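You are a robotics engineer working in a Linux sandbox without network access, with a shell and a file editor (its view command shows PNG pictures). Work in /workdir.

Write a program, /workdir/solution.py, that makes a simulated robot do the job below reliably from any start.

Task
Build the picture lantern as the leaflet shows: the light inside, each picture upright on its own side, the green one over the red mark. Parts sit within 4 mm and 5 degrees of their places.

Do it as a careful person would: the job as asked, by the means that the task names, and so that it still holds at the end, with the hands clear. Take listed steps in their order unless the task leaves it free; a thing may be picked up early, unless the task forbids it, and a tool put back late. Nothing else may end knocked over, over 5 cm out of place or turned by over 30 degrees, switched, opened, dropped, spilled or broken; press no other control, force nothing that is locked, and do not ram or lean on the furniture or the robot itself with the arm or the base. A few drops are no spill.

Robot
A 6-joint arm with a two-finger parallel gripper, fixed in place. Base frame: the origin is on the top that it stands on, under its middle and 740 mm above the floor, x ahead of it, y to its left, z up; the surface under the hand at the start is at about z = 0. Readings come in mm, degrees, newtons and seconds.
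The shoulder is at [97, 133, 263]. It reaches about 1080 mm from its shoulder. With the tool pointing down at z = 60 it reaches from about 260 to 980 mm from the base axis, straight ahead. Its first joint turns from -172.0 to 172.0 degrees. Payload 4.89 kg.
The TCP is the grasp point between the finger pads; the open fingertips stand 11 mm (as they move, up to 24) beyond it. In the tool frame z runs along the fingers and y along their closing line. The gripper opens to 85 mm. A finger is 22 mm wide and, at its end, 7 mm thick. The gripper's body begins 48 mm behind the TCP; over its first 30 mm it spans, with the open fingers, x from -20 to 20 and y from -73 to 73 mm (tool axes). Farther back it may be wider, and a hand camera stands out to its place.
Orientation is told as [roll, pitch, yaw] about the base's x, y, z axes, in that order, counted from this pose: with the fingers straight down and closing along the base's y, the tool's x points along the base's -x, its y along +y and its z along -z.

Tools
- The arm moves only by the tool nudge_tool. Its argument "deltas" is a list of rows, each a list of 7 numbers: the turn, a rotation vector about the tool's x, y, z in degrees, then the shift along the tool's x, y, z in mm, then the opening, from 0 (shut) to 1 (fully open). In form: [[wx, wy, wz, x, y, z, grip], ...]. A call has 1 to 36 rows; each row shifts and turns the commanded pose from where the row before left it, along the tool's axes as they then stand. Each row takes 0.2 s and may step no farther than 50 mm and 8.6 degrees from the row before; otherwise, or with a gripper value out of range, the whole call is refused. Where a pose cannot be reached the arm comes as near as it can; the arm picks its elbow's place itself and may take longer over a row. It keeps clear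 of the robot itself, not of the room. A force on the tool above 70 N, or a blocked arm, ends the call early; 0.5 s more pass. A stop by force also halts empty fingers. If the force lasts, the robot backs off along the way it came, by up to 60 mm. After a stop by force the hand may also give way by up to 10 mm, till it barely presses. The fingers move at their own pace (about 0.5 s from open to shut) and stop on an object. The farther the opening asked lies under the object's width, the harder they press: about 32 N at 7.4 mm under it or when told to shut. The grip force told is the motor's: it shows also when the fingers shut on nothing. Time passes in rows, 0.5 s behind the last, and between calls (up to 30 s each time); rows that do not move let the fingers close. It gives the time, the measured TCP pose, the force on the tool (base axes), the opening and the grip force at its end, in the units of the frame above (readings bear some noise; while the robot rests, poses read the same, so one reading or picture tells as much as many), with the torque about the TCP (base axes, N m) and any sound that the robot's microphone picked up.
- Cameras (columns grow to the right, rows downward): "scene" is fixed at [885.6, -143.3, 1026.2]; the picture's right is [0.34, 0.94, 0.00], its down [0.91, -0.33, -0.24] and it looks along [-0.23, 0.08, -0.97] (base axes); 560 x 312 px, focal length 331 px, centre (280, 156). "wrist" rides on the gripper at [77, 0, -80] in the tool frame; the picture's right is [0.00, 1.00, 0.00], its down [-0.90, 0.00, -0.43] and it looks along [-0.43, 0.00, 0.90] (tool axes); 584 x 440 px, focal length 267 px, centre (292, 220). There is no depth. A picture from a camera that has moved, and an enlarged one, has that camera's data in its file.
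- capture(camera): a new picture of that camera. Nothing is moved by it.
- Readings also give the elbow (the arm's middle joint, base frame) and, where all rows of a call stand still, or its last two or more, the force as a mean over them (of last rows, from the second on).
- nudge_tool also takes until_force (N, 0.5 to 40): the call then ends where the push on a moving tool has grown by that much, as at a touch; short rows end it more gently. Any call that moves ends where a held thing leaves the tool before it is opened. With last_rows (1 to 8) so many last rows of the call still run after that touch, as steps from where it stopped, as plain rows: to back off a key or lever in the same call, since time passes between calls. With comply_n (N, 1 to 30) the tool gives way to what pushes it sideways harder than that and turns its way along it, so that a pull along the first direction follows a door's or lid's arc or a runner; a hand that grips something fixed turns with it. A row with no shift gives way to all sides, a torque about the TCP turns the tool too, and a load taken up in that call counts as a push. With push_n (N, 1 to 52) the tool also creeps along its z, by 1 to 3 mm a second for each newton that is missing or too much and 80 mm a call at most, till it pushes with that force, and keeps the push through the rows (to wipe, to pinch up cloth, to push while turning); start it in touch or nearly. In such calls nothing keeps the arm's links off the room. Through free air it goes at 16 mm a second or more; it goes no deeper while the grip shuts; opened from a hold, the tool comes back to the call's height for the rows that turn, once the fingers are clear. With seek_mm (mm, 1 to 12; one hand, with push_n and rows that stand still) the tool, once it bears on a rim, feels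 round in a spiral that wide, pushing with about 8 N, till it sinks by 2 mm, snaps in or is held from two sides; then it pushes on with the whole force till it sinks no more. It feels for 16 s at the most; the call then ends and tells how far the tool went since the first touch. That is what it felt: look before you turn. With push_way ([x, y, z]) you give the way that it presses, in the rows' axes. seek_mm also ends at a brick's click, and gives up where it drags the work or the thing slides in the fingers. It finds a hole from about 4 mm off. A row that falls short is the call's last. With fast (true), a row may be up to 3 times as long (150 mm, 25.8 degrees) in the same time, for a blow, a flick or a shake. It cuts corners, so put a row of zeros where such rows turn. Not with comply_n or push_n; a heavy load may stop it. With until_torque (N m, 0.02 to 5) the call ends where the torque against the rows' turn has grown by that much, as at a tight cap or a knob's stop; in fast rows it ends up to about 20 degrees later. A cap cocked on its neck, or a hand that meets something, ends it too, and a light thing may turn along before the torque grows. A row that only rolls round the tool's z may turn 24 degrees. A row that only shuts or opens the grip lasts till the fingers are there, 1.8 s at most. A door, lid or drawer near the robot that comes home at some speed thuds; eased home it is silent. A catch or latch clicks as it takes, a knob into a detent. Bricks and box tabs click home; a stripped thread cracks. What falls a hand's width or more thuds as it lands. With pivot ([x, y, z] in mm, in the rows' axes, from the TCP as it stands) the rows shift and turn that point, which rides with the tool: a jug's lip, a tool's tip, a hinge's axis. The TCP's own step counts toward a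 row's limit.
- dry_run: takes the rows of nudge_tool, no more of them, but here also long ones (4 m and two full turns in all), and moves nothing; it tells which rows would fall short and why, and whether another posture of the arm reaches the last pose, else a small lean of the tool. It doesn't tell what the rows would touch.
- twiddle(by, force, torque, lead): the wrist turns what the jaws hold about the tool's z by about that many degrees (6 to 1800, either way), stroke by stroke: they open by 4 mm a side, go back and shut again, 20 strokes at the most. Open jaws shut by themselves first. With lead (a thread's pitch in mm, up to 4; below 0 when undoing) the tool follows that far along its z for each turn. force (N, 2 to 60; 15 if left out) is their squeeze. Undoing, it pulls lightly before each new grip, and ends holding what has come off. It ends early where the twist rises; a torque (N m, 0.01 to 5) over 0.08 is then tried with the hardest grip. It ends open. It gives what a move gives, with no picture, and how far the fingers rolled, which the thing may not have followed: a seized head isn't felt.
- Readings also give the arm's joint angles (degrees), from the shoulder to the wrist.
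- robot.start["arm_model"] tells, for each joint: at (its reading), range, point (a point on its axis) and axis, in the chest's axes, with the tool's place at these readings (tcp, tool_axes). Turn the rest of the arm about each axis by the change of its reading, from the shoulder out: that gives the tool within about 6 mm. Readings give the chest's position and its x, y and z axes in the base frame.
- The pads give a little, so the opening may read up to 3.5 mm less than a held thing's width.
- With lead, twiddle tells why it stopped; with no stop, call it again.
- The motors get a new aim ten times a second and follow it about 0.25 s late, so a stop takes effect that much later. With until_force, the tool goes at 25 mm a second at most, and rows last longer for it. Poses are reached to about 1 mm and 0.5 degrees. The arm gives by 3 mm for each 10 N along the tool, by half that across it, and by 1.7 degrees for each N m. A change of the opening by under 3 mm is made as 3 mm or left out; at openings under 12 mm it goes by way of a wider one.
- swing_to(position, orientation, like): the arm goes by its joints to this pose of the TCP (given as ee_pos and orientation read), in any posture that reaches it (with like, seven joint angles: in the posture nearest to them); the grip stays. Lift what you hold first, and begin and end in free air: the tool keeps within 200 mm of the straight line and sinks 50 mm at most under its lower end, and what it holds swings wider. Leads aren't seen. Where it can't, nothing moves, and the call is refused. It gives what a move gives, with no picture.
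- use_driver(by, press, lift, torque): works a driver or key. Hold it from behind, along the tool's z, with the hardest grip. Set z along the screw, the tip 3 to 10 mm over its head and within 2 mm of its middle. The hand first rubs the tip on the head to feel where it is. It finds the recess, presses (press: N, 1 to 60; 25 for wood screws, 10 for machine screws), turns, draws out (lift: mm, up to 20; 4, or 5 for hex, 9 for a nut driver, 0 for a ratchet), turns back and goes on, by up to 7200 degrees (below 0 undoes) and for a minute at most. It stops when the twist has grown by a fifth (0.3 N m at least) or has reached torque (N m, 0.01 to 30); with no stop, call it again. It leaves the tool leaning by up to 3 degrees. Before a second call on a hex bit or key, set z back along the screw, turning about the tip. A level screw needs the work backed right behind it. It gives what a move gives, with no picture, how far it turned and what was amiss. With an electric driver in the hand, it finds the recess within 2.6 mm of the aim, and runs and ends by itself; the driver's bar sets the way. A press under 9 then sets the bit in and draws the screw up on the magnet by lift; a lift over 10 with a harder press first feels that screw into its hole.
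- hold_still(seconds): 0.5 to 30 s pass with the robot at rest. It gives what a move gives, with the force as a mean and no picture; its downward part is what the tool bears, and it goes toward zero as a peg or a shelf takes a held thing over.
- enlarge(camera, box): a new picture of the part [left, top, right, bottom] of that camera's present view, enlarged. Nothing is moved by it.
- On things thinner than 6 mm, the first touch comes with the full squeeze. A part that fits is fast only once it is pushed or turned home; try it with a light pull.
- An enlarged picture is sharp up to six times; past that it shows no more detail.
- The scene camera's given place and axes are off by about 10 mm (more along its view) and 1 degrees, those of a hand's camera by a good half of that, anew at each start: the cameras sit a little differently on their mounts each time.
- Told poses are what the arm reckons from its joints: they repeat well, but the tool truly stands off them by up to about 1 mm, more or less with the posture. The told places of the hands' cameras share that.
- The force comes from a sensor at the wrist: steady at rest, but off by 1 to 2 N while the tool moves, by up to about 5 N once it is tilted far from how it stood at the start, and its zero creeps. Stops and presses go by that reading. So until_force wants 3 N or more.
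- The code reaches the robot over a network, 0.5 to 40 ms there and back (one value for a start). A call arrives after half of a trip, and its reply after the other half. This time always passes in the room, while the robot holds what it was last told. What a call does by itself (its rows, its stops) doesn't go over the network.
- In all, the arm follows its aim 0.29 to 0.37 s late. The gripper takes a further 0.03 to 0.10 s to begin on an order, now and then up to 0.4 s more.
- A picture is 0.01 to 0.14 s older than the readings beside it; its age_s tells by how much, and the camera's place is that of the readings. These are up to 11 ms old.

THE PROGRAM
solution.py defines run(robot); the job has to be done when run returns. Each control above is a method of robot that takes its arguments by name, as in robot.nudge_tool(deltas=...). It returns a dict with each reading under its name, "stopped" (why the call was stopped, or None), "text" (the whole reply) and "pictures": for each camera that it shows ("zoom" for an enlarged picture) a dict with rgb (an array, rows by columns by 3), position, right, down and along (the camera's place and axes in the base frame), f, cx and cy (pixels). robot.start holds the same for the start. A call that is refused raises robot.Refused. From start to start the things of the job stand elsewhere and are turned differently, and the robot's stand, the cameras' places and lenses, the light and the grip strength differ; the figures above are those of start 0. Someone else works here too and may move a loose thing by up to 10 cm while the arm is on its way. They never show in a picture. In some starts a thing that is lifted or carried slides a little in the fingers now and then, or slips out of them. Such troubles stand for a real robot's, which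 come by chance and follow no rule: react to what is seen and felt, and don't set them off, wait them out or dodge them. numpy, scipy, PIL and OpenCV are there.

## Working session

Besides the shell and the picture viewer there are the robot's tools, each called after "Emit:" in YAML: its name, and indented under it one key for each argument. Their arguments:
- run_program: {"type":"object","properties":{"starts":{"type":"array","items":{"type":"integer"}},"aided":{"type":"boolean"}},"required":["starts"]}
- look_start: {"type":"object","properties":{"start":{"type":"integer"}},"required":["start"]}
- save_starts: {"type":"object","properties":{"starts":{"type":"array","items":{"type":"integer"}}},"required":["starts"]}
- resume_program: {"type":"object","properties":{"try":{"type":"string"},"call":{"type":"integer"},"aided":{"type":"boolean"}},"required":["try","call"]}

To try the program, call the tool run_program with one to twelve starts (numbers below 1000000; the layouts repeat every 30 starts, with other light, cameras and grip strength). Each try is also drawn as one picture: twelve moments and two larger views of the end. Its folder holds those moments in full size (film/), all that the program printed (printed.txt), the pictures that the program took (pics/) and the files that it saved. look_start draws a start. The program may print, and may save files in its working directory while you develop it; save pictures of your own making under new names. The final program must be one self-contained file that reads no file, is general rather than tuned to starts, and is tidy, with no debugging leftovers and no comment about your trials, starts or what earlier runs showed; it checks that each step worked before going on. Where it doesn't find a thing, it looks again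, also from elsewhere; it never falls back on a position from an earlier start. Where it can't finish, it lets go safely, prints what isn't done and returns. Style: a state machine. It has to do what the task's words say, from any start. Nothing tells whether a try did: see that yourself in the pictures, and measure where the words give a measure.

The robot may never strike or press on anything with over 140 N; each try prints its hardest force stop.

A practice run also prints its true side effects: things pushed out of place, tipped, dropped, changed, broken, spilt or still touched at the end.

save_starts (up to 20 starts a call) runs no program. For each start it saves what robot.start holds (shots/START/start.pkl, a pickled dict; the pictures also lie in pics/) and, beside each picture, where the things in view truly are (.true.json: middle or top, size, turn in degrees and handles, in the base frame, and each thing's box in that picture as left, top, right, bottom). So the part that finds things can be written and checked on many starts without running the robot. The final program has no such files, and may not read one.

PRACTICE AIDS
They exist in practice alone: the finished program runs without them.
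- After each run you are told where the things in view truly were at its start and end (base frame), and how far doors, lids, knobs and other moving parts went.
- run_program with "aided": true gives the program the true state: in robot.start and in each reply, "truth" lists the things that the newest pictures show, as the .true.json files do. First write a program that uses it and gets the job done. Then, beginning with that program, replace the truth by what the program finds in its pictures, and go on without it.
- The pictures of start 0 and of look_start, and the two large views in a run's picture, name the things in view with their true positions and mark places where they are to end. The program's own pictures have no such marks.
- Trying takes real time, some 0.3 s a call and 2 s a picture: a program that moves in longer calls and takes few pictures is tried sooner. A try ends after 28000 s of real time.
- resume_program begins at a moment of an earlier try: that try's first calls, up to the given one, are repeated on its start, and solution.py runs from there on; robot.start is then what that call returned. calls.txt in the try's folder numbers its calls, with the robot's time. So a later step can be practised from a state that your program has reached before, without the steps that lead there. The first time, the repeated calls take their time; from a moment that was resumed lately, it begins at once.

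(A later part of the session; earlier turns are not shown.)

```bash
cd /workdir; cat src/d_things.py src/e_plan.py
```

```text
# ------------------------------------------------------------------ things
# Each thing's frame lies under its middle, at its foot.

def rounded_square(half, radius, heights):
    corner = [(half - radius) * (X + Y) + radius * heading(angle) for angle in (0, 45, 90)]
    return np.vstack([carry(pose(Z * height, yaw), corner) for height in heights for yaw in (0, 90, 180, 270)])


def post_pairs():
    """Points in a post with points around it, and points in its grooves with points on either side of these."""
    shaft = np.array([at_height(8 * heading(137.5 * step), 6 + 4 * step) for step in range(28)])
    ends = grid((-7, 7), (-7, 7), (4, 116))
    beyond = np.sign(ends[:, 2:] - 60) * Z

    def faces(depth, aside):
        return [carry(pose(yaw=yaw), grid((depth,), (aside,), np.arange(8, 120, 8))) for yaw in (0, 90, 180, 270)]

    around = [shaft * (2.5, 2.5, 1), shaft * (4, 4, 1), ends + 12 * beyond, ends + 24 * beyond]
    inner = [shaft, shaft, ends, ends] + faces(9.5, 0)
    return np.vstack(inner), np.vstack(around + faces(10, 5.5) + around + faces(10, -5.5))


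def panel_pairs():
    """Points on a picture's background, and points beside it, on its motif and on the band along its foot."""
    sides, top = grid((-1, 1), (0,), (26, 44, 62, 80)), grid((-30, -15, 15, 30), (0,), (90,))
    band, motif = grid(np.linspace(-33, 33, 6), (0,), (6,)), grid((-2, 2), (0,), (47, 51))
    pairs = [(grid((-32, 32), (0,), (22, 25, 28)), band + Z * rise) for rise in (-2, 3)]
    pairs.append((grid((-31, 31), (0,), (24, 80)), motif))
    for margin in (2.5, 7):
        pairs += [(sides * (39 - margin, 1, 1), sides * (39 + margin, 1, 1)), (top - Z * margin, top + Z * margin)]
    return map(np.vstack, zip(*pairs))


def tray_boxes():
    """The tray's floor, rim, post holders and picture slots."""
    return ([block(130, 100, 0, TRAY_FLOOR)]
            + [block(130, 1.5, 0, 9.5) + side * 98.5 * Y for side in (-1, 1)]
            + [block(1.5, 100, 0, 9.5) + side * 128.5 * X for side in (-1, 1)]
            + [carry(holder, block(14, 14, 0, 18)) for holder in POST_HOLDERS]
            + [carry(slot, block(43, 5, 0, 14)) for slot in PANEL_SLOTS])


TABLE = block(2000, 2000, -500, 0)
TRAY_FLOOR = 4.0
POST_HOLDERS = [pose((x, y, TRAY_FLOOR)) for x in (-95, -37) for y in (-45, 45)]
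PANEL_SLOTS = [pose((66, y, TRAY_FLOOR)) for y in (-69, -23, 23, 69)]
RED_MARK = grid((-10, 0, 10), (-59,), (26,))
BOARD = pose((0, -20.5, 136), roll=59.3)
BOARD_CORNERS = carry(BOARD, grid((-210, 210), (-150, 150), (0,)))

LEAFLET = Shape(BOARD_CORNERS, (WHITE,), WHITE, carry(BOARD, border(210, 150, 0, -14, 10)),
                carry(BOARD, border(210, 150, 0, 18, 10)), contrast=0.3, period=360,
                bulk=np.vstack([BOARD_CORNERS, grid((-210, 210), (97,), (0,))]),
                boxes=[carry(BOARD, block(210, 150, -10, 0))])
BASE = Shape(rounded_square(63, 4, (0, 26)), (GREY,), DARK, border(63, 63, 26, -8), border(63, 63, 14, 13),
             contrast=0.8, sunk=True, bulk=block(63, 63, 0, 26))
TRAY = Shape(block(130, 100, 0, 9.5), (GREY,), GREY, border(130, 100, 6, -10, 6), border(130, 100, 4, 12, 6),
             contrast=0.3, period=180, sunk=True, boxes=tray_boxes())
LIGHT = Shape(np.vstack([circle(25, 2), circle(25, 16.3), circle(21.3, 20)]), (WHITE, GREY), WHITE,
              circle(15, 22, 12), circle(36, 10, 12), contrast=0.3, period=15,
              bulk=np.vstack([circle(27, 0, 8), circle(25, 24, 8)]))
LIGHT_TOP = replace(LIGHT, corners=np.vstack([circle(24.6, 17.5), circle(21.3, 22)]))
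ROOF = Shape(block(66, 66, 8, 11.5), (RED,), RED, border(66, 66, 16, -10), border(66, 66, 10, 10), contrast=0.7,
             bulk=np.vstack([block(66, 66, 0, 12), grid((-12, 12), (-12, 12), (60,))]))
POST = Shape(np.vstack([block(10, 10, 3, 117), block(9, 9, 0, 120)]), (BLACK,), BLACK, *post_pairs(),
             contrast=0.4, dim=70, grooved=True, bulk=block(10, 10, 0, 120), lies=True)
PANEL = Shape(block(39, 1.5, 0, 90), (WHITE, GREY, 0.5 * BLACK), PALE, *panel_pairs(), contrast=0.2, period=180,
              side_points=6, boxes=[block(39, 3.5, 0, 90)], lies=True)


@dataclass(frozen=True, eq=False)
class Grasp:
    """A way to take a part."""
    local: np.ndarray  # the tool's pose in the part's frame
    width: float  # of the part between the fingers
    opening: float  # to take it and to let it go
    cost: float
    makeshift: bool = False  # meant for a fallen part
    grounded: bool = False  # the fingertips go down to what the part lies on


def top_grasps(height, width, opening, period, pitches=(0,), cost=0.0):
    return [Grasp(hand_pose(Z * height, yaw, pitch), width, opening, cost + abs(pitch) / 3)
            for yaw in np.arange(0, 360, period) for pitch in pitches]


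def side_grasps(heights, width, opening, yaws, bites):
    """Grasps whose fingertips come from one side and reach beyond the part's middle by the bite."""
    grasps = []
    for height, yaw, side, slant, bite in itertools.product(heights, yaws, (-1, 1), range(30, 151, 15), bites):
        tool = hand_pose((0, 0, 0), 0, side * slant)
        tip = carry(tool, grid((-11, 11), (0,), (fingertip_reach(width),)))
        tool = shifted(tool, (-side * (bite + (side * tip[:, 0]).min()), 0, height - tip[:, 2].mean()))
        cost = 10 + abs(height - heights[0]) / 30 + abs(bite - bites[0]) + 4 * (yaw % 90 > 0)
        grasps.append(Grasp(pose(yaw=yaw) @ tool, width, opening, cost, makeshift=True, grounded=True))
    return grasps


def rim_grasps():
    """Grasps that take a picture by its faces, anywhere near its rim."""
    tips = [tip for tip in grid((-28, 0, 28), (0,), (11, 45, 79)) if length(tip - 45 * Z) > 0]
    return [Grasp(pose(tip) @ hand_pose((0, 0, 0), yaw, pitch) @ pose(-fingertip_reach(3) * Z), 3, 16, 12, True)
            for tip in tips for yaw in (0, 180) for pitch in range(0, 360, 30)]


@dataclass(frozen=True, eq=False)
class Kind:
    """How a kind of part is taken and seated."""
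    grasps: list
    entry: float  # how far it goes into its seat
    slant: float  # of the camera's line to the base, past the held part
    give: tuple  # how well its pose between the fingers is known: three shifts and three turns in the tool frame
    fall: float = 0.0  # how far it may be left to slide down its seat, where a makeshift grasp can't follow


LIGHTS = Kind(top_grasps(30, 50, 72, 15), entry=7, slant=7, give=(1.5, 0.3, 2, 0.3, 0.5, 0))
POSTS = Kind(top_grasps(106, 20, 40, 90) + side_grasps((98, 114, 82, 60, 38, 22, 6), 20, 36, range(0, 360, 30), (8, 2)),
             entry=20, slant=7, give=(1.2, 0.1, 2, 0.1, 0.5, 0.1), fall=8)
PICTURES = Kind(top_grasps(81, 3, 16, 180, (0, 10, -10, 20, -20, 40, -40)) + top_grasps(96, 3, 16, 180, (0, 15, -15), 4)
                + side_grasps((69, 75, *range(63, 8, -6)), 78, FULL_OPENING, (90, 270), (0.5,)) + rim_grasps(),
                entry=100, slant=9, give=(0.3, 0.2, 4, 0.2, 0.2, 0.2), fall=62)
ROOFS = Kind(top_grasps(63, 24, 52, 90), entry=8, slant=-11, give=(1.5, 0.3, 2, 0.5, 1, 4))

# Each picture's side of the base, whose red mark is towards -y; its tint; the tone of its background.
SIDES = {'blue': (180, (-0.1, 0, 0.1), GREY), 'orange': (-90, (0.4, 0, -0.4), PALE),
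         'yellow': (90, (0.25, 0.15, -0.4), PALE), 'green': (0, (-0.15, 0.25, -0.1), PALE)}


def marked_side(view, frame):
    """The base's pose, turned so that the red mark is on its own side, or None if no mark shows."""
    turned = [frame @ pose(yaw=yaw) for yaw in (0, 90, 180, 270)]
    redness = [np.mean(view.colours(carry(each, RED_MARK)) @ RED) for each in turned]
    return turned[int(np.argmax(redness))] if max(redness) > np.median(redness) + 0.4 else None


def against_tray(view, frame, points):
    """The colours at points over the tray, compared with its own."""
    return view.colours(points) - np.median(view.colours(carry(frame, TRAY.inner)), 0)


def bears_posts(view, frame):
    shafts = carry_each(frame @ POST_HOLDERS, grid((0,), (0,), (60, 85, 110)))
    return np.mean(against_tray(view, frame, shafts).max(2) < -0.4) > 0.7


def slots_by_colour(view, frame):
    """The tray's slot for each picture, or None if the colours don't tell."""
    faces = carry_each(frame @ PANEL_SLOTS, grid(span(24, 6), (0,), np.arange(40, 80, 5)))
    tints = against_tray(view, frame, faces).mean(1)
    tints -= tints.mean(1, keepdims=True)
    misses = np.linalg.norm([tints - tint for _, tint, _ in SIDES.values()], axis=2)
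    pictures, slots = linear_sum_assignment(misses)
    if view.shows(faces).mean() < 0.9 or misses[pictures, slots].max() > 0.25:
        return None
    return [PANEL_SLOTS[slot] for slot in slots]


def bare_spots(view, around):
    """Places where the view shows nothing but table, as it mostly does around the base."""
    table = np.median(view.colours(around + circle(115, 0)) @ GREY)
    spots = around + grid(span(350, 30), span(350, 30), (0,))
    points = spots[:, None] + np.vstack([circle(radius, 0) for radius in (10, 25, 40, 55, 70)])
    bare = view.shows(points) & (np.abs(view.colours(points) @ GREY - table) < 0.25)
    return list(spots[bare.mean(1) > 0.98])


class Thing:
    """Something with a shape; its pose, once known, is kept relative to what bears it."""

    def __init__(self, name, shape):
        self.name, self.shape = name, shape
        self.local = self.bearer = None

    @property
    def frame(self):
        return self.local if self.bearer is None else self.bearer.frame @ self.local

    @property
    def solid(self):
        return carry(self.frame, self.shape.bulk)

    def put(self, frame, bearer=None):
        self.bearer = bearer
        self.local = frame if bearer is None else inverse(bearer.frame) @ frame


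class Part(Thing):
    """A part of the lantern, with its seat on the base."""

    def __init__(self, name, kind, shape, seat):
        super().__init__(name, shape)
        self.kind, self.seat = kind, seat
        self.origin = None  # the pose that it was last taken or missed from
        self.lost_at = None  # where to look for it first
        self.searches = 0  # since the hand last got over it

    def showing(self, frame):
        """What shows of it where it rests at this pose."""
        if self.kind is LIGHTS:
            return LIGHT_TOP
        return self.shape.above(20) if self.shape.lies and tilt_of(frame) < 15 else self.shape

    def seats(self):
        return [self.seat @ twin for twin in self.shape.twins]


class Scene:
    """What is known of the things on the table. The parts are listed in the order of the leaflet's steps."""

    def __init__(self):
        self.leaflet, self.base, self.tray = Thing('leaflet', LEAFLET), Thing('base', BASE), Thing('tray', TRAY)
        self.light = Part('light', LIGHTS, LIGHT, pose(Z * 26))
        self.posts = [Part('post %d' % number, POSTS, POST, pose((x, y, 6)))
                      for number, (x, y) in enumerate(grid((-45, 45), (45, -45)), 1)]
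        self.pictures = [Part('%s picture' % colour, PICTURES, replace(PANEL, tone=tone),
                              pose(Z * 26, side) @ pose(-45 * Y)) for colour, (side, _, tone) in SIDES.items()]
        self.roof = Part('roof', ROOFS, ROOF, pose(Z * 118))
        self.parts = [self.light, *self.posts, *self.pictures, self.roof]

    def known(self, *but):
        things = [self.leaflet, self.base, self.tray] + self.parts
        return [thing for thing in things if thing.local is not None and thing not in but]

    def hiding(self, view, *but):
        """The view with all known things masked but these and the tray."""
        return view.behind(thing.solid for thing in self.known(self.tray, *but))

    def around(self, view, part):
        """The view with all masked that may hide the part; a post doesn't stand out from the base."""
        return self.hiding(view, part, None if part.kind is POSTS else self.base)

    def obstacles(self, *but):
        return np.vstack([[TABLE]] + [carry(thing.frame, thing.shape.boxes) for thing in self.known(*but)])

    def sits(self, part, frame):
        """Whether the part is in its place at this pose."""
        middle = pose(part.shape.middle)
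        offs = [unscrew(inverse(self.base.frame @ seat @ middle) @ frame @ middle) for seat in part.seats()]
        turn = slice(3, 5 if part.kind is LIGHTS else 6)
        return any(length(off[:3]) < 3.8 and length(off[turn]) < 4.5 for off in offs)


# ---------------------------------------------------------------- planning

def slant_of(tool):
    return 180 - tilt_of(tool)


def way_out(tool):
    """The steepest way up that keeps the open fingers beside what lies between them."""
    return unit(Z - tool[:3, 1] * tool[2, 1])


class Planner:
    """Chooses grasps, seats and ways that are within reach and keep the hand clear of the known things."""

    MOST_SLANT = 65.0
    RESTING_SLANT = 40.0
    HOVER = 175.0
    MARGIN = 2.0
    HANDY = 640.0  # the distance from the robot at which the hand can lean every way
    SPARE = 7.0  # of a part's fall, for what the grasp may turn out other than planned
    SWEEP = np.array([0, 12, 28, 50, 80.0])

    def __init__(self, arm, scene):
        self.arm, self.scene = arm, scene

    def clear_height(self, *goals):
        """The TCP's height at which the hand, with what it holds, passes over all but the leaflet."""
        held = [part for part in self.scene.parts if part.bearer is self.arm]
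        top = max([126] + [thing.solid[:, 2].max() for thing in self.scene.known(self.scene.leaflet, *held)])
        points = np.vstack([*hand_boxes(10)] + [carry(part.local, part.shape.bulk) for part in held])
        return top + 24 - min((points @ tool[2, :3]).min() for tool in (self.arm.aim, *goals))

    def route(self, goal):
        return self.arm.route(goal, self.clear_height(goal))

    def hover(self, tool):
        """The pose from which the hand goes straight down to this one."""
        return shifted(tool, way_out(tool) * max(self.HOVER - tool[2, 3], 55))

    def passable(self, *goals):
        """Whether the arm can go by way of these poses, past the leaflet."""
        arm, leaflet = self.arm, self.scene.leaflet
        poses = [step for start, goal in zip((arm.aim,) + goals, goals) for step in arm.path(start, goal, 300)]
        boxes = np.vstack([arm.boxes(tool, 40) for tool in poses])
        return gap(boxes, carry(leaflet.frame, LEAFLET.boxes)) > 2 and arm.reaches(*goals)

    def usable(self, tool):
        arm = self.arm
        return slant_of(tool) < self.MOST_SLANT and arm.twist(tool) < arm.MOST_TWIST and arm.overreach(tool) < 15

    def effort(self, tool):
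        return self.arm.twist(tool) / 60 + (slant_of(tool) / 35) ** 2

    def clearance(self, part, grasp, tool, up, lowest):
        """How far the hand stays from all but the part, open or shut, from a height over this pose upwards."""
        opened = self.arm.boxes(tool, grasp.opening) + (lowest + self.SWEEP)[:, None, None, None] * up
        shut = self.arm.boxes(tool, grasp.width) + lowest * up
        return gap(np.vstack([*opened, shut]), self.scene.obstacles(part))

    def picks(self, part, frame, grasps):
        """The grasps that can take the part at this pose, each with its cost."""
        for grasp in grasps:
            tool = frame @ grasp.local
            if not self.usable(tool) or abs(tool[2, 1]) > 0.75:
                continue
            own = gap(carry(grasp.local, hand_boxes(grasp.opening)), np.array(part.shape.boxes))
            room = self.clearance(part, grasp, tool, way_out(tool), 4 * grasp.grounded)
            if min(own, room) > self.MARGIN if grasp.makeshift else room > -2:
                yield grasp.cost + self.effort(tool) + max(0, 12 - room) / 2, grasp

    def stop(self, part, grasp, tool):
        """How far over this pose the hand has to stop so as to touch nothing."""
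        stop = 0.0
        while grasp.makeshift and stop <= part.kind.fall:
            lack = self.MARGIN - self.clearance(part, grasp, tool, Z, stop)
            if lack < 0:
                break
            stop += max(lack, 2.5)
        return stop

    def seats(self, part, grasp, in_hand=None):
        """The turns in which the part can be seated, the best first, each with its cost and the height to stop at."""
        base, options = self.scene.base.frame, []
        fall = part.kind.fall - self.SPARE * (grasp.makeshift and in_hand is None)
        for seat in part.seats():
            tool = base @ seat @ (grasp.local if in_hand is None else inverse(in_hand))
            stop = self.stop(part, grasp, tool) if self.usable(tool) else np.inf
            if stop <= fall:
                outward = tool[:3, 0] @ (place_of(tool) - place_of(base)) > 1
                aside = outward if part.kind is POSTS else part.kind is PICTURES and seat[0, :2] @ part.seat[0, :2] < 0
                options.append((self.effort(tool) + 5 * (aside and not grasp.makeshift) + stop / 10, seat, stop))
        return sorted(options, key=lambda option: option[0])

    def way_to_seat(self, seat, stop, in_hand):
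        tool = shifted(self.scene.base.frame @ seat @ inverse(in_hand), Z * stop)
        return [shifted(tool, Z * (120 - stop)), tool]

    def grasp(self, part, failed):
        """The best grasp within reach; one with which the part can go straight to its seat comes first."""
        options = []
        for cost, grasp in self.picks(part, part.frame, part.kind.grasps):
            cost += sum(8 / (1 + length(unscrew(inverse(other.local) @ grasp.local)) / 20) for other in failed)
            options.append((cost + 25 * grasp.makeshift, grasp, []))
            for more, seat, stop in self.seats(part, grasp) if grasp.makeshift else ():
                options.append((cost + more, grasp, self.way_to_seat(seat, stop, inverse(grasp.local))))
        for _, grasp, onward in sorted(options, key=lambda option: option[0]):
            tool = part.frame @ grasp.local
            if self.passable(*self.route(self.hover(tool)), tool, self.arm.drawn_in(shifted(tool, Z * 125)), *onward):
                return grasp
        return None

    def seat(self, part, grasp):
        """The turn in which to seat the held part, or None."""
        for _, seat, stop in self.seats(part, grasp, part.local):
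            over, tool = self.way_to_seat(seat, stop, part.local)
            if self.passable(*self.route(over), tool):
                return seat
        return None

    def over_seat(self, part):
        """Two poses from which the camera has a good view of the seated part."""
        usual = part.kind.grasps[0]
        tools = [self.scene.base.frame @ seat @ usual.local for _, seat, _ in self.seats(part, usual)[:2]]
        return [lifted(tool, self.clear_height(tool)) for tool in tools]

    def resting_place(self, part, grasp, spots):
        """Where to lay the held part down so that it can then be taken to its seat: its pose and the tool's.

        Where the hand can't lean far enough, the part is only tipped, so that it falls flat when it is let go.
        """
        onward = [each for each in part.kind.grasps if each.grounded and self.seats(part, each)]
        options = []
        for spot, turn, twin in itertools.product(spots, span(150, 30), part.shape.twins):
            frame = pose(spot, bearing(spot) + 90 + turn) @ part.shape.rest @ pose(-part.shape.middle) @ twin
            frame = shifted(frame, -Z * carry(frame, part.shape.bulk)[:, 2].min())
            tool = frame @ inverse(part.local)
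            tip = max(0.0, slant_of(tool) - self.RESTING_SLANT)
            if tip > 55:
                continue
            tool = screw(np.r_[0, 0, 0, tip * heading(bearing(tool[:3, 2]) + 90)]) @ tool
            corners = carry(tool @ part.local, part.shape.bulk)
            lowest = corners[:, 2].argmin()
            tool = shifted(tool, at_height(carry(frame, part.shape.bulk[lowest]), 0) - corners[lowest])
            if self.usable(tool):
                far = length(spot - self.arm.place) + 2 * abs(length(spot) - self.HANDY)
                options.append((self.effort(tool) + abs(turn) / 60 + tip / 15 + far / 100, frame, tool))
        for _, frame, tool in sorted(options, key=lambda option: option[0]):
            if (self.clearance(part, grasp, tool, Z, 15) > 5 and any(self.picks(part, frame, onward))
                    and self.passable(*self.route(tool))):
                return frame, tool
        raise Trouble('there is no room to lay it down')
```

```bash
cd /workdir; sed -n 1,300p src/f_task.py
```

```text
# ----------------------------------------------------------- state machine

class State(Enum):
    FIND_LEAFLET = auto()
    MOVE_LEAFLET = auto()
    FIND_BASE = auto()
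    CALIBRATE = auto()
    SURVEY = auto()
    TELL_PICTURES = auto()
    CHOOSE = auto()
    SEARCH = auto()
    APPROACH = auto()
    GRASP = auto()
    CARRY = auto()
    SEAT = auto()
    CHECK = auto()
    LAY_DOWN = auto()
    RECOVER = auto()
    RETURN_LEAFLET = auto()
    GIVE_UP = auto()
    DONE = auto()


OVER_LEAFLET = 430.0
HIGH_UP = 600.0
SHOULDER_SWEEP = 250.0
ON_TABLE = (20, 20, 0, 0, 0, 10)
SEAT_AIMS = [0 * X, 0 * X, 1.5 * X, -1.5 * X, 1.5 * Y, -1.5 * Y, 3 * X, -3 * X]


class Builder:
    """Each state is a method that does its step, checks it and names the next state."""

    def __init__(self, robot):
        self.robot = robot
        self.arm = Arm(robot)
        self.eye = Eye(robot, self.arm)
        self.scene = Scene()
        self.plan = Planner(self.arm, self.scene)
        self.leaflet_shift = np.zeros(3)
        self.part = None  # the one being worked on
        self.grip = None  # the Grasp chosen for it
        self.taken = None  # its pose in the hand when the fingers shut
        self.goal = None  # the tool's pose to take it or to seat it
        self.stop = 0.0  # how far over its seat it is let go
        self.failed = []  # grasps that did not get hold of it
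        self.bare_spots = []
        self.visits, self.troubles = Counter(), Counter()

    def run(self):
        state = State.FIND_LEAFLET
        while state is not State.DONE:
            self.visits[state, self.part] += 1
            try:
                if self.visits[state, self.part] > 30:
                    raise Trouble('there is no headway')
                state = getattr(self, state.name.lower())()
            except (Trouble, self.robot.Refused) as trouble:
                state = self.after_trouble(state, trouble)
        self.report()

    def after_trouble(self, state, trouble):
        print('%s%s: %s' % (state.name, ' (%s)' % self.part.name if self.part else '', trouble))
        self.troubles[state, self.part] += 1
        if self.troubles[state, self.part] >= (len(SEAT_AIMS) if self.part else 4):
            return State.DONE if state in (State.GIVE_UP, State.RETURN_LEAFLET) else State.GIVE_UP
        return State.RECOVER if self.part and state is not State.GIVE_UP else state

    def report(self):
        missing = [part.name for part in self.scene.parts if part.bearer is not self.scene.base]
        if length(self.leaflet_shift) > 25:
            missing.append('leaflet back in its place')
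        print('Not done: %s.' % ', '.join(missing) if missing else 'The lantern is built.')

    # ---- the leaflet, which may stand where the shoulder has to swing

    def find_leaflet(self):
        self.arm.right_wrist(HIGH_UP)
        self.arm.rise(OVER_LEAFLET)
        for views in (self.from_scene_camera(), self.all_round()):
            matches = [match for view in views
                       for match in spot(view, LEAFLET, 500 * X, 600, 20, (30, 30, 20, 2, 2, 10))]
            for match in sorted(matches, key=lambda match: -match.merit)[:2]:
                if self.face_leaflet(upright(match.frame)):
                    return State.MOVE_LEAFLET
        raise Trouble('the leaflet was not found')

    def from_scene_camera(self):
        yield View(self.robot.capture(camera='scene')['pictures']['scene'])

    def all_round(self):
        """Views to four sides from high up; each new search takes them from farther left."""
        way = bearing(self.robot.start['ee_pos']) + 25 * self.troubles[State.FIND_LEAFLET, None]
        place = at_height(550 * heading(way), HIGH_UP)
        for turn in (-135, -45, 45, 135):
            self.arm.move(hand_pose(place, self.arm.swing(hand_pose(place, 0)) + turn))
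            yield self.eye.look()

    def face_leaflet(self, frame):
        """Looks at the leaflet from its front and notes its pose; tells whether it was there."""
        self.arm.travel(hand_pose(carry(frame, (90, -90, OVER_LEAFLET)), yaw_of(frame) + 90, 5), OVER_LEAFLET)
        spread = (20, 20, self.eye.doubt, 1, 1, 10)
        for match in spot(self.eye.look(), LEAFLET, place_of(frame), 140, 10, spread, yaw_of(frame) + span(30, 4)):
            self.scene.leaflet.put(upright(match.frame))
            return True
        return False

    def slide_leaflet(self, by):
        """Takes the leaflet by its top edge and draws it over the table."""
        arm, leaflet = self.arm, self.scene.leaflet
        board = leaflet.frame @ BOARD
        up = board[:3, 1]
        grip = hand_pose(carry(board, (100, 156, -1.5)), yaw_of(leaflet.frame), roll=-30)
        arm.asked_opening = 60
        arm.move(shifted(grip, Z * 110), shifted(grip, up * 50))
        start = arm.place
        try:
            if arm.feel(-50 * up, 8, speed=25):
                raise Trouble('the fingers struck the leaflet')
            arm.set_opening(0)
            if not 1 < arm.opening < 8:
                raise Trouble('the leaflet is not between the fingers')
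            arm.move(shifted(arm.aim, Z), shifted(arm.aim, Z + by), shifted(arm.aim, by), speed=60)
        finally:
            moved = at_height(arm.place - start + 50 * up, 0) * (arm.asked_opening == 0)
            self.leaflet_shift += moved
            leaflet.put(shifted(leaflet.frame, moved))
            arm.set_opening(60)
            arm.move(shifted(arm.aim, up * 60), shifted(arm.aim, up * 60 + Z * 110))
            arm.asked_opening = FULL_OPENING

    def move_leaflet(self):
        frame = self.scene.leaflet.frame
        upper_part = carry(frame @ BOARD, grid(np.linspace(-210, 210, 15), (70, 110, 150), (0,))) - self.arm.shoulder
        away = heading(yaw_of(frame) + 15)
        for distance in range(0, 200, 10):
            if np.linalg.norm((upper_part + distance * away)[:, :2], axis=1).min() > SHOULDER_SWEEP:
                break
        if distance <= (20 if self.leaflet_shift.any() else 0):
            return State.FIND_BASE
        self.slide_leaflet((distance + 10) * away)
        return State.MOVE_LEAFLET if self.face_leaflet(self.scene.leaflet.frame) else State.FIND_LEAFLET

    def return_leaflet(self):
        self.part = None
        if length(self.leaflet_shift) <= 10:
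            return State.DONE
        if not self.face_leaflet(self.scene.leaflet.frame):
            raise Trouble('the leaflet was not found')
        self.slide_leaflet(-self.leaflet_shift)
        return State.RETURN_LEAFLET

    # ---- finding things

    def lookouts(self):
        """Goes to one high viewpoint after another in front of the leaflet, and gives the view from each."""
        leaflet = self.scene.leaflet
        desk = shifted(leaflet.frame, -self.leaflet_shift)
        for along, ahead, turn in ((0, 300, -90), (60, 380, 90), (-200, 330, -90), (250, 280, -90)):
            target = carry(desk, (along, -ahead, 0))
            for distance in (620, 520):
                tool = self.eye.viewpoint(target, yaw_of(desk) + turn, distance, pitch=-4 if turn < 0 else 15)
                if self.arm.reaches(*self.arm.route(tool, OVER_LEAFLET)):
                    self.arm.travel(tool, OVER_LEAFLET)
                    yield target, self.eye.look().behind([leaflet.solid])
                    break

    def find_base(self):
        for target, view in self.lookouts():
            for match in spot(view, BASE, target, 500, 10, ON_TABLE):
                frame = marked_side(view, match.frame)
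                if frame is not None:
                    self.scene.base.put(frame)
                    return State.CALIBRATE
        raise Trouble('the base was not found')

    def calibrate(self):
        """Finds how the wrist camera truly sits, from views of the base."""
        base, tools, views, frames = self.scene.base, [], [], []
        first = nearest(yaw_of(base.frame), self.arm.swing(hand_pose(place_of(base.frame), 0)) - 90, 90)
        for turn, aside, height in ((90, 90, 280), (0, 0, 180), (90, -55, 180), (180, 0, 180)):
            over = pose(place_of(base.frame), first + turn)
            self.arm.travel(hand_pose(carry(over, (35, aside, height)), first + turn), self.plan.HOVER)
            tools.append(self.arm.pose)
            views.append(self.eye.look(base.solid, 25))
            matches = [match for error in span(self.eye.doubt, 10)
                       for match in spot(views[-1], BASE, place_of(over) + error * Z, 40, 5, (20, 20, 10, 1, 1, 10),
                                         yaw_of(base.frame) + span(8, 4), count=1)]
            if not matches:
                return State.FIND_BASE
            frames.append(best(matches).frame)
        mount, match = calibrate(views, BASE, frames)
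        frame = marked_side(views[1], match.frame)
        if frame is None or not match.holds():
            return State.FIND_BASE
        self.eye.align(tools, views)
        self.eye.mount, self.eye.doubt = mount, 1.0
        base.put(frame)
        return State.SURVEY

    def survey(self):
        scene = self.scene
        for target, view in self.lookouts():
            if scene.tray.local is None:
                scene.tray.put(self.find_tray(view, target))
            for part in (scene.roof, scene.light):
                if part.local is None:
                    part.put(self.find_standing(part, view, target, 700))
            if all(thing.local is not None for thing in (scene.tray, scene.roof, scene.light)):
                return State.TELL_PICTURES
        raise Trouble('not all parts were found')

    def find_tray(self, view, around):
        """The pose of the tray that bears the posts, or None."""
        frames = [match.frame @ pose(yaw=turn) for match in spot(view, TRAY, around, 600, 10, ON_TABLE, count=4)
                  for turn in (0, 180)]
        return next((frame for frame in frames if bears_posts(view, frame)), None)

    def tell_pictures(self):
        """Reads, from one side of the tray or the other, which picture stands in which of its slots."""
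        scene, tray = self.scene, self.scene.tray
        for turn in (-90, 90):
            tool = self.eye.viewpoint(carry(tray.frame, (40, 0, 50)), yaw_of(tray.frame) + turn, 500, slant=25)
            self.arm.travel(self.arm.drawn_in(tool), tool[2, 3])
            view = self.eye.look(carry(tray.frame, block(130, 100, 0, 100)), 30)
            slots = self.track(tray, view) and slots_by_colour(view, tray.frame)
            if slots:
                for part, place in zip(scene.posts + scene.pictures, POST_HOLDERS + slots):
                    part.put(tray.frame @ place, tray)
                return State.CHOOSE
        tray.put(None)
        return State.SURVEY

    def find_standing(self, part, view, around, reach):
        """The pose of the light or the roof where it stands on the table or on a tray, or None."""
        light = part.kind is LIGHTS
        matches = spot(self.scene.hiding(view, part), part.showing(np.eye(4)), at_height(around, 2), reach,
                       6 if light else 10, (20, 20, 2, 0, 0, 0 if light else 10), count=10)
        return next((match.frame for match in matches if match.holds(0.8, 0.6)), None)

    def track(self, thing, view):
        """Notes where the base or the tray now stands; tells whether it was found."""
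        scene = self.scene
        posts = scene.posts if thing is scene.base and self.part.kind in (PICTURES, ROOFS) else []

        def refit(frame, error, support):
            before = thing.frame
            thing.put(frame)
            sights = [(scene.hiding(view, thing, scene.base), thing.shape)]
            sights += [(scene.hiding(view, post), replace(POST.above(20), offset=place_of(post.seat)))
                       for post in posts]
            match = fit(sights, frame, (5, 5, 0, 0, 0, 2), error)
            thing.put(match.frame if match.holds(support, 0.08) else before)
            return match.holds(support, 0.08)

        if refit(thing.frame, 4, 0.45 if posts else 0.55):
            return True
        view = self.eye.look()
        found = view.search(thing.shape, place_of(thing.frame), 130, 6, yaw_of(thing.frame) + span(40, 4))
        return any(refit(frame, 10, 0.7) for _, frame in found)

    def search(self):
        """Looks for a part that is not where it was: over the whole table, then from three sides, then closely."""
        part, scene = self.part, self.scene
        self.arm.asked_opening = FULL_OPENING
        self.forget()
        target, view = next(self.lookouts(), (None, None))
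        if view is None:
            raise Trouble('the table can not be overlooked')
        for thing in (scene.base, scene.tray):
            before = thing.frame
            if self.track(thing, view) and length(place_of(thing.frame) - place_of(before)) < 5:
                thing.put(before)
        self.bare_spots = bare_spots(scene.hiding(view), place_of(scene.base.frame))
        frame = None if part.shape.lies else self.find_standing(part, view, target, 700)
        areas = [(part.lost_at, 250, 30), (place_of(scene.base.frame), 100, 130),
                 (place_of(part.origin), 250, 30), (target, 300, 30)]
        turn, part.searches = part.searches % len(areas), part.searches + 1
        if turn == 1 and self.seen_in_place():
            return State.CHOOSE
        if frame is None or turn % 2:
            around, reach, rise = areas[turn]
            frame = self.locate(at_height(around, 0), reach, rise).frame
        foot = max(0, carry(frame, part.shape.bulk)[:, 2].min() - 15)
        match = self.locate(at_height(carry(frame, part.shape.middle), foot), 30, 30, frame)
        if not match.holds(0.45 if part.kind is POSTS else 0.55, 0.3):
            raise Trouble('it was not found')
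        if scene.sits(part, match.frame):
            part.put(scene.base.frame @ part.seat, scene.base)
            return State.CHOOSE
        part.put(max((match.frame @ twin for twin in part.shape.twins), key=lambda frame: frame[2, 2]))
        return State.APPROACH

    def forget(self):
        """Gives up the part's pose, and notes where to look for it."""
        part = self.part
        if part.local is not None:
            if part.bearer is not self.arm:
```

```bash
cd /workdir; sed -n 300,600p src/f_task.py; cat dev/hooks.py dev/first.py dev/force.py; cat dev/t32.py dev/t33.py
```

```text
            if part.bearer is not self.arm:
                part.origin = part.frame
            back = place_of(part.origin) - place_of(part.frame)
            part.lost_at = place_of(part.frame) + back * 50 / max(length(back[:2]), 100)
            part.put(None)

    def views_of(self, target, reach):
        """Views from three sides of what lies within reach of the target."""
        arm, views = self.arm, []
        for turn in (-110, 0, 110)[::1 if arm.angles(arm.aim)[0] < arm.swing(arm.aim) else -1]:
            for distance in 260 + reach + np.array([0, 100, 200]):
                tool = self.eye.viewpoint(target, arm.swing(hand_pose(target, 0)) + turn, distance, slant=17)
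                route = self.plan.route(arm.drawn_in(tool))
                if self.plan.passable(*route):
                    arm.move(*route)
                    views.append(self.scene.around(self.eye.look(target, reach + 65), self.part))
                    break
        if len(views) < 2:
            raise Trouble('the camera does not get there')
        return views

    def locate(self, around, reach, rise, *guesses):
        """The best Match for the lost part within reach of a point and up to rise above it, however it lies."""
        part = self.part
        middle, spread = pose(part.shape.middle), np.array([4, 4, 4, 4, 4, 30 if part.kind is POSTS else 4])
        views = self.views_of(place_of(guesses[0] @ middle) if guesses else around, reach)

        def refined(guess):
            match = fit([(view, part.showing(guess)) for view in views], guess, spread, 5, pivot=guess @ middle)
            score = standing_out(views, part.shape, match.frame[None])[0]
            return replace(match, merit=match.merit + score, support=match.support * (score > 0.15))

        guesses += (part.origin, self.scene.base.frame @ part.seat, *hunt(views, part.shape, around, reach, rise))
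        match = best(map(refined, guesses))
        for jolts in np.random.default_rng(0).normal(size=(3, 12, 6)) * spread * 0.6:
            match = best([match, *map(refined, match.frame @ middle @ screws(jolts) @ inverse(middle))])
        return match

    # ---- one part after another

    def setbacks(self, part):
        return sum(self.troubles[state, part] for state in (State.SEARCH, State.APPROACH, State.GRASP))

    def choose(self):
        """Turns to the next part. One that can't be got at waits until the others of its kind are out of the way."""
        left = [part for part in self.scene.parts if part.bearer is not self.scene.base]
        if not left:
            return State.RETURN_LEAFLET
        part = min((part for part in left if part.kind is left[0].kind), key=lambda part: self.setbacks(part) // 4)
        if part is not self.part:
            self.part, self.failed = part, []
        known = part.bearer is self.scene.tray or (part.local is not None and not self.setbacks(part))
        return State.APPROACH if known else State.SEARCH

    def approach(self):
        """Brings the open hand right over the part, looking again after each move."""
        part, arm = self.part, self.arm
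        self.grip = self.plan.grasp(part, self.failed)
        if self.grip is None:
            raise Trouble('there is no way to take it')
        arm.asked_opening = self.grip.opening
        arm.move(*self.plan.route(self.plan.hover(part.frame @ self.grip.local)))
        up = way_out(arm.aim)
        for _ in range(3):
            if not self.sight():
                return State.SEARCH
            self.goal = part.frame @ self.grip.local
            way = arm.place - place_of(self.goal)
            if length(np.cross(way, up)) > 8 or length(unscrew(inverse(arm.pose) @ self.goal)[3:]) > 6:
                return State.APPROACH
            if way @ up < 100:
                return State.GRASP
            if arm.steer(shifted(self.goal, up * 60), 8, speed=50):
                self.failed.append(self.grip)
                raise Trouble('the hand met something on its way down')
        raise Trouble('the hand did not get over it')

    def sight(self):
        """Measures the part from above; tells whether it was found."""
        part, scene = self.part, self.scene
        if part.bearer is scene.tray:
            before = part.frame
            view = self.eye.look(np.vstack([part.solid, scene.tray.solid]), 10)
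            if not self.track(scene.tray, view):
                return False
            if length(place_of(part.frame) - place_of(before)) > 10:
                return True
            sights = [(scene.around(view, part), part.showing(part.frame))]
            match = best(fit(sights, part.frame @ pose(roll=lean), (1.5, 1.5, 0.3, 1, 0.5, 1), 2)
                         for lean in (span(5, 1.7) if part.kind is PICTURES else (0,)))
        else:
            sights = [(scene.around(self.eye.look(part.solid, 25), part), part.showing(part.frame))]
            spread = (3, 3, 1, 0.5, 0.5, 2) if part.shape.lies else (5, 5, 3, 0, 0, 3 * (part.kind is ROOFS))
            match = best(fit(sights, part.frame, spread, error, pivot=pose(carry(part.frame, part.shape.middle)))
                         for error in (2, 7))
        if match.holds(0.5 if part.kind is POSTS else 0.62, 0.2):
            part.put(match.frame, part.bearer)
            part.searches = 0
            return True
        return False

    def grasp(self):
        part, arm, grip = self.part, self.arm, self.grip
        up = way_out(self.goal)
        self.failed.append(grip)
        arm.move(shifted(self.goal, up * (up @ (arm.place - place_of(self.goal)))), speed=50)
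        if arm.steer(shifted(self.goal, up * 12), 6, speed=25):
            raise Trouble('the fingers met something')
        if grip.grounded:
            self.feel_for_ground(up)
        elif arm.steer(self.goal, 6):
            raise Trouble('the fingers met something')
        arm.set_opening(0)
        if not self.holding():
            raise Trouble('it is not between the fingers')
        self.failed.pop()
        part.origin = part.frame
        part.put(part.frame, arm)
        part.local = self.taken = self.centred(part.local)
        arm.shift(Z * 25, speed=40)
        return State.CARRY

    def feel_for_ground(self, up):
        """Takes the fingertips down to what the part lies on, and back by as much as they advance in shutting."""
        arm, grip = self.arm, self.grip
        arm.steer(shifted(self.goal, -5 * up), 4, speed=6)
        if (arm.place - place_of(self.goal)) @ up > 3:
            raise Trouble('the fingers met something')
        arm.shift(-arm.aim[:3, 2] * (fingertip_reach(grip.width) - fingertip_reach(grip.opening)), speed=20)

    def centred(self, local):
        """The part's pose in the hand once the fingers have centred it and, if it has flat sides, squared it."""
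        if self.part.shape.lies:
            face = local[:3, np.abs(local[1, :3]).argmax()]
            local = screw(np.r_[0, 0, 0, np.degrees(np.cross(face * np.sign(face[1]), Y))]) @ local
        return shifted(local, -Y * carry(local, Z * self.grip.local[2, 3])[1])

    def holding(self):
        return self.arm.asked_opening == 0 and max(1, self.grip.width - 4) < self.arm.opening < self.grip.width + 4

    def carry(self):
        """Takes the part to the base, and measures both."""
        part, arm, base = self.part, self.arm, self.scene.base
        seat = self.plan.seat(part, self.grip)
        if seat is None:
            return State.LAY_DOWN
        tool = base.frame @ seat @ inverse(part.local)
        over = hand_pose(place_of(tool), arm.angles(tool)[0])
        height = self.plan.clear_height(tool, over)
        slant = -4 if self.grip.makeshift else part.kind.slant
        over = self.eye.lined_up(lifted(over, height), carry(base.frame, Z * 26), slant)
        arm.travel(arm.drawn_in(over), height, speed=150)
        before = base.frame
        if not self.track(base, self.eye.look(base.solid, 15)):
            raise Trouble('the base is not in sight')
        if length(place_of(base.frame) - place_of(before)) > 10:
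            return State.CARRY
        self.measure_held()
        self.goal = base.frame @ seat @ inverse(part.local)
        self.stop = self.plan.stop(part, self.grip, self.goal)
        return State.SEAT

    def measure_held(self):
        """Finds how the part hangs in the fingers. It may have slid, and turned if it has struck something."""
        part, arm = self.part, self.arm
        if not self.holding():
            raise Trouble('it has left the fingers')
        sights = [(self.eye.look(np.vstack([part.solid, part.solid - 25 * Z]), 6), part.shape)]
        spread = (2, 0.5, 2, 1.5, 3, 1.5) if self.grip.makeshift else part.kind.give
        struck = self.troubles[State.SEAT, part] > 0
        slides = (0,) if struck and self.grip.width < 10 else np.arange(0, 30, 4)
        turns = span(9, 3) if struck or part.kind is ROOFS else (0,)
        axle = Z if part.kind is ROOFS else Y

        def tried(slide, turn):
            guess = screw(np.r_[0, 0, 0, turn * axle]) @ part.local @ pose(-slide * part.origin[2, :3])
            match = fit(sights, arm.pose @ guess, spread, 3, pivot=arm.pose)
            return replace(match, merit=match.merit - 0.04 * (slide > 0) - 0.004 * abs(turn))

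        match = best(itertools.starmap(tried, itertools.product(slides, turns)))
        if match.holds(0.6, 0.1):
            part.put(match.frame, arm)

    def seat(self):
        """Feels the part down into its seat; after a miss it aims a little to one side."""
        part, arm = self.part, self.arm
        aside = unit(np.cross(self.goal[:3, 1], Z)), self.goal[:3, 1], Z
        goal = shifted(self.goal, SEAT_AIMS[self.troubles[State.SEAT, part] % len(SEAT_AIMS)] @ aside)
        seat, entry = self.scene.base.frame @ part.seat, part.kind.entry
        foot = place_of(inverse(self.goal) @ seat)
        slid = length(place_of(part.local) - place_of(self.taken))
        arm.move(lifted(goal, arm.place[2]), speed=100)
        for height, speed in ((entry + 16, 50), (entry + 6, 20), (entry - 4, 10)):
            if arm.steer(shifted(goal, Z * height), 6, speed, foot):
                break
        else:
            arm.feel(-Z * (entry - 4 - (self.stop or -6 - slid)), 9, speed=15)
        short = (carry(arm.pose, foot) - carry(goal, foot))[2]
        most = max(self.stop + 3.5, min(self.stop + 25, entry - 4) - slid)
        if not (self.holding() and -3.5 - slid < short < most):
            raise Trouble('it stopped %.0f mm over its seat' % short)
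        part.put(seat)
        self.let_go()
        return State.CHECK

    def let_go(self):
        self.arm.set_opening(self.grip.opening)
        self.arm.shift(way_out(self.arm.aim) * 35, speed=50)
        self.arm.rise(self.plan.clear_height())

    def check(self):
        if self.seen_in_place():
            return State.CHOOSE
        print('CHECK (%s): it may not be in its place' % self.part.name)
        return State.SEARCH

    def seen_in_place(self):
        """Looks whether the part sits in its place, and notes it if so."""
        part, base = self.part, self.scene.base
        seat = base.frame @ part.seat
        for tool in self.plan.over_seat(part):
            self.arm.move(*self.plan.route(tool))
            view = self.eye.look(np.vstack([carry(seat, part.shape.bulk), base.solid]), 10)
            match = best(fit([(view, part.showing(seat))], shifted(seat, Z * stuck), (2, 2, 2, 1, 1, 1), 3)
                         for stuck in np.arange(0, self.stop + 1, 7))
            if match.holds(0.5, 0.2) and self.scene.sits(part, match.frame):
                part.put(seat, base)
                return True
        return False

    def lay_down(self):
        """Lays a part that can't be seated as it is held on the bare table, to take it anew."""
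        self.set_down(*self.plan.resting_place(self.part, self.grip, self.bare_spots))
        return State.APPROACH

    def set_down(self, frame, goal):
        """Lowers the tool to the goal and lets go, which leaves the part at this pose."""
        part, arm = self.part, self.arm
        arm.move(*self.plan.route(lifted(goal, self.plan.clear_height(goal))), speed=150)
        if not arm.steer(shifted(goal, Z * 15), 6, speed=50):
            arm.steer(shifted(goal, -Z * 5), 4, speed=8)
        if not self.holding() or arm.place[2] > goal[2, 3] + 20:
            raise Trouble('it did not get down')
        part.put(shifted(frame, at_height(arm.place - place_of(goal), 0)))
        self.let_go()

    def recover(self):
        """Gets the hand clear after a trouble, and goes on with what it holds or without."""
        part, arm = self.part, self.arm
        if part.bearer is arm and self.holding():
            arm.rise(self.plan.clear_height(), speed=50)
            return State.CARRY
        if part.bearer is arm:
            self.forget()
        if self.grip and arm.asked_opening == 0:
            arm.set_opening(self.grip.opening)
        arm.rise(self.plan.clear_height(), speed=50)
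        return State.CHOOSE

    def give_up(self):
        """Puts back what the hand holds, and gets the hand clear."""
        part, arm = self.part, self.arm
        if part and part.bearer is arm and self.holding() and self.troubles[State.GIVE_UP, part] < 2:
            self.set_down(part.origin, part.origin @ inverse(part.local))
        arm.rise(self.plan.clear_height(), speed=50)
        return State.RETURN_LEAFLET


def run(robot):
    Builder(robot).run()


# ================= development hooks (not part of the final file) =================
import pickle, zlib, time as _time
_LOG=dict(views=[],fits=[],calls=[]); _NOW=dict(state='',part='',b=None,truth=None); _OUT=open('trace.txt','w')
np.set_printoptions(precision=1,suppress=True,linewidth=200)
def _say(*a): print(*a,file=_OUT,flush=True)
_View_init=View.__init__
def _vi(self,picture,mount=np.eye(4)):
    _View_init(self,picture,mount); self.id=len(_LOG['views']); b=_NOW['b']
    _LOG['views'].append(dict(pic=picture,mount=mount,state=_NOW['state'],part=_NOW['part'],truth=_NOW['truth'],
        tool=b.arm.pose if b else None,opening=b.arm.opening if b else None,doubt=b.eye.doubt if b else None,
        world={t.name:(t.frame,getattr(t.bearer,'name','hand' if t.bearer else None)) for t in (b.scene.known() if b else []) if t.local is not None}))
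View.__init__=_vi
_fit=fit
def _forced(r): return ['post %d'%r.integers(1,5)]+['%s picture'%c for c in r.permutation(list(SIDES))[:2]]+[['light'],['roof'],['roof']][r.integers(3)]
def _name(shape): return next((n for n,v in globals().items() if isinstance(v,Shape) and v.bulk is shape.bulk),'?')
_QUIET=[0]; _ALL=[]; _DROP=[]; _RNG=None; _FORCE=0; _RESUME=None; _UNTIL=True
def _line(m):
    f=m.info; piv=f['pivot'] if f['pivot'] is not None else f['guess']
    _say('    fit v%d %s seen %.2f sup %.2f mer %.2f d'%(f['view'],f['shape'],m.seen,m.support,m.merit),unscrew(inverse(piv)@m.frame@inverse(f['guess'])@piv),'at',place_of(m.frame),'yaw %.1f tilt %.1f'%(yaw_of(m.frame),tilt_of(m.frame)))
    _LOG['fits'].append(f)
def fit(sights,guess,spread,error,pivot=None):
    m=_fit(sights,guess,spread,error,pivot); view,shape=sights[0]
    m.info=dict(view=view.id,shape=_name(shape),guess=guess,spread=spread,error=error,low=shape.corners[:,2].min(),pivot=pivot,frame=m.frame,seen=m.seen,support=m.support,
        free=zlib.compress(np.packbits(view.free).tobytes()),
        sights=[(v.id,zlib.compress(np.packbits(v.free).tobytes()),dict(vars(sh))) for v,sh in sights])
    _ALL.append(m.info); del _ALL[:-200]
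    if not _QUIET[0] and pivot is None: _line(m)
    return m
_best=best
def best(matches):
    _QUIET[0]+=1; ms=list(matches); _QUIET[0]-=1
    m=_best(ms)
    if not hasattr(m,'info'): m.info=next(x for x in _ALL[::-1] if x['frame'] is m.frame)
    if not _QUIET[0] and hasattr(m,'info'): _line(m); _say('      merits',' '.join('%.2f'%x.merit for x in ms[:16]))
    return m
class _Spy:
    def __init__(s,r): s.r=r; s.start=r.start; s.Refused=r.Refused; s.n=0
    def __getattr__(s,name):
        f=getattr(s.r,name)
        def g(**k):
            b=_NOW['b']; forced=False
            if name=='nudge_tool' and _NOW['state']=='CARRY' and len(k['deltas'])>12 and b.part.name in _DROP and not b.grip.makeshift:
                _DROP.remove(b.part.name); n=min(int(_RNG.integers(7,17)),len(k['deltas'])-3); forced=True
                rows=[list(x) for x in k['deltas'][:n+3]]
                for x in rows[n-3:]: x[6]=max(12.5,b.grip.width+4)/85
                k=dict(deltas=rows)
            r=f(**k); s.n+=1
            if forced: r=dict(r,stopped='forced drop'); b.arm.asked_opening=b.grip.opening
            if 'truth' in r and name in('capture','enlarge'): _NOW['truth']=r['truth']
            if name=='nudge_tool':
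                extra=[l for l in r['text'].split('\n') if any(w in l for w in ('heard','leant','reach','left the','slid','slip'))]
                _say('  #%d'%s.n,len(k['deltas']),'rows',k.get('until_force',''),np.array(r['ee_pos']),np.array(r['orientation']),'F',np.array(r['force']),'op',r['opening'],'t %.0f'%r['clock'],(r['stopped'] or '')[:150],' | '.join(extra)[:200])
            if name=='dry_run' and 'every row' not in r['text']: _say('  dry:',r['text'][:200].replace('\n',' '))
            return r
        return g
def _wrap(st):
    f=getattr(Builder,st.name.lower())
    def g(self):
        _NOW['state']=st.name; _NOW['part']=self.part.name if self.part else ''
        _say(st.name,_NOW['part'],'call',self.robot.n)
        if st.name in ('SEARCH','RECOVER','APPROACH','CARRY','LAY_DOWN'): _LOG.setdefault('snaps',{}).setdefault(self.robot.n,(st.name,_snap(self)))
        try:
            r=f(self)
        except Exception as e:
            _say('  !!',repr(e)); raise
        if st.name=='TELL_PICTURES' and r is State.CHOOSE: _say('  slots',[round(p.local[1,3]) for p in self.scene.pictures],'' if [round(p.local[1,3]) for p in self.scene.pictures]==[23,-69,69,-23] else 'WRONG SLOTS')
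        if st.name=='CALIBRATE': _say('  mount',unscrew(self.eye.mount),'zero',self.arm.zero,'seat',place_of(self.eye.seat))
        if st.name=='CARRY' and self.part.bearer is self.arm: _say('  in hand',place_of(self.part.local),'tilt %.1f'%(180-tilt_of(self.part.local)))
        if st.name=='APPROACH' and self.grip and self.grip.makeshift: _say('  grip',place_of(self.grip.local),'slant in part %.0f'%slant_of(self.grip.local),'slant %.0f twist %.0f'%(slant_of(self.arm.aim),self.arm.twist(self.arm.aim)))
        if st.name=='SEARCH' and self.part.local is not None: _say('  found',carry(self.part.frame,self.part.shape.middle),'axis',self.part.frame[:3,2].round(2).tolist(),'spots',len(self.bare_spots),'truth',[t['centre'] for t in _NOW['truth'] or [] if length(t['centre']-carry(self.part.frame,self.part.shape.middle))<25])
        return r
    setattr(Builder,st.name.lower(),g)
for _st in State:
    if hasattr(Builder,_st.name.lower()): _wrap(_st)
def _snap(b):
    w={t.name:(t.local,getattr(t.bearer,'name','hand' if t.bearer else None),getattr(t,'origin',None),getattr(t,'lost_at',None)) for t in [b.scene.leaflet,b.scene.base,b.scene.tray]+b.scene.parts}
    return dict(zero=b.arm.zero,world=w,mount=b.eye.mount,seat=b.eye.seat,shift=b.leaflet_shift.copy(),part=b.part.name,grip=b.grip and b.grip in b.part.kind.grasps and vars(b.grip),taken=b.taken,spots=b.bare_spots,asked=b.arm.asked_opening,start={k:b.robot.start[k] for k in('arm_model','chest position')})
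def _restore(b,s):
    ts={t.name:t for t in [b.scene.leaflet,b.scene.base,b.scene.tray]+b.scene.parts}; ts['hand']=b.arm
    for n,(l,br,o,*la) in s['world'].items(): ts[n].local,ts[n].bearer,ts[n].origin,ts[n].lost_at=l,ts.get(br),o,la[0] if la else s['lost_at']
    b.eye.mount,b.eye.seat,b.eye.doubt,b.leaflet_shift,b.part=s['mount'],s['seat'],1.0,s['shift'],ts[s['part']]
    b.grip=min(b.part.kind.grasps,key=lambda g:np.abs(g.local-s['grip']['local']).sum()) if s['grip'] else None
    b.arm.shift_zero(s.get('zero',np.zeros(3)))
    b.taken,b.bare_spots,b.arm.asked_opening=s['taken'],s['spots'],s['asked']
def run(robot):
    global _RNG
    _RNG=np.random.default_rng(_FORCE+int(abs(sum(robot.start['ee_pos']))*10)+int(robot.start.get('pictures',{}).get('wrist',dict(rgb=np.zeros(1)))['rgb'].sum()))
    if _FORCE: _DROP.extend(_forced(_RNG))
    if _RESUME:
        import base64
        call,(state,snap)=pickle.loads(base64.b64decode(_RESUME)); spy=_Spy(robot); spy.n=call
        spy.start=dict(robot.start,**snap['start']); spy.start['pictures']=robot.capture(camera='wrist')['pictures']; spy.n+=1; spy.start['stopped']=None
        b=Builder(spy); _restore(b,snap); _NOW['b']=b; first=[State[state]]
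        b.find_leaflet=lambda: first[0]
        if _UNTIL:
            ch=b.choose
            b.choose=lambda: State.DONE if b.part.bearer is b.scene.base else ch()
    else:
        b=Builder(_Spy(robot)); _NOW['b']=b
    if _FORCE:
        at=b.after_trouble
        b.after_trouble=lambda st,tr: (at(st,tr),State.GIVE_UP)[1] if b.troubles[st,b.part]>=5 and st in (State.SEARCH,State.APPROACH,State.LAY_DOWN) else at(st,tr)
    t=_time.time()
    try: b.run()
    finally:
        for v in _LOG['views']:
            v['pic']=dict(v['pic']); v['pic']['rgb']=cv2.imencode('.png',v['pic']['rgb'])[1]
        pickle.dump(_LOG,open('log.pkl','wb'))
        print('calls',b.robot.n,'pictures',len(_LOG['views']),'real s',round(_time.time()-t))
Builder.from_scene_camera=lambda self: iter(())
Builder.choose=lambda self: State.DONE
_FORCE=2
exec(open('/workdir/dev/fv2.py').read().replace("sys.argv[0].endswith('fv2.py')","False"))
import glob
ims=[]
for d in sorted(glob.glob('/workdir/runs/0[12]*_start*')):
    r=d.split('/')[-1]
    try: L=runlog(r)
    except Exception as e: continue
    fs=[f for f in L['fits'] if f['shape']=='TRAY' and L['views'][f['view']]['state']=='SURVEY' and f['error']==5]
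    if not fs: continue
    f=fs[-1]; view=vw(L,f['view']); frame=f['frame']
    face = grid(span(24, 6), (0,), np.arange(40, 80, 5))
    tints = np.array([against_tray(view, frame, carry(slot, face)).mean(0) for slot in PANEL_SLOTS])
    tints -= tints.mean(1, keepdims=True)
    hues = np.array([hue for _, hue, _ in SIDES.values()], float)
    likeness = hues @ tints.T / np.outer(np.linalg.norm(hues, axis=1), np.linalg.norm(tints, axis=1) + 0.05)
    pictures, slots = linear_sum_assignment(likeness, maximize=True)
    cam=carry(inverse(frame),place_of(view.camera))
    print(r,slots,likeness[pictures,slots].round(2).tolist(),'cam',cam.round())
    if r in sys.argv:
        im=draw(view,[],2,False)
        for slot in PANEL_SLOTS:
            for p in view.project(carry(frame@slot,face)): cv2.circle(im,tuple(int(x) for x in (p+.5)*2),1,(0,0,255),-1)
        ims.append(fitto(im,800,600))
if ims: save(ims,2)
exec(open('/workdir/dev/fv2.py').read().replace("sys.argv[0].endswith('fv2.py')","False"))
import glob
T=[]
for d in sorted(glob.glob('/workdir/runs/0[12]*_start*')):
    r=d.split('/')[-1]
    try: L=runlog(r)
    except Exception as e: continue
    fs=[f for f in L['fits'] if f['shape']=='TRAY' and L['views'][f['view']]['state']=='SURVEY' and f['error']==5]
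    if not fs: continue
    f=fs[-1]; view=vw(L,f['view']); frame=f['frame']
    face = grid(span(24, 6), (0,), np.arange(40, 80, 5))
    vis=np.mean([view.shows(carry(frame@s,face)).mean() for s in PANEL_SLOTS])
    tints = np.array([against_tray(view, frame, carry(slot, face)).mean(0) for slot in PANEL_SLOTS])
    T.append((r,vis,carry(inverse(frame),place_of(view.camera))[1],tints))
pickle.dump(T,open('dev/tints.pkl','wb'))
```

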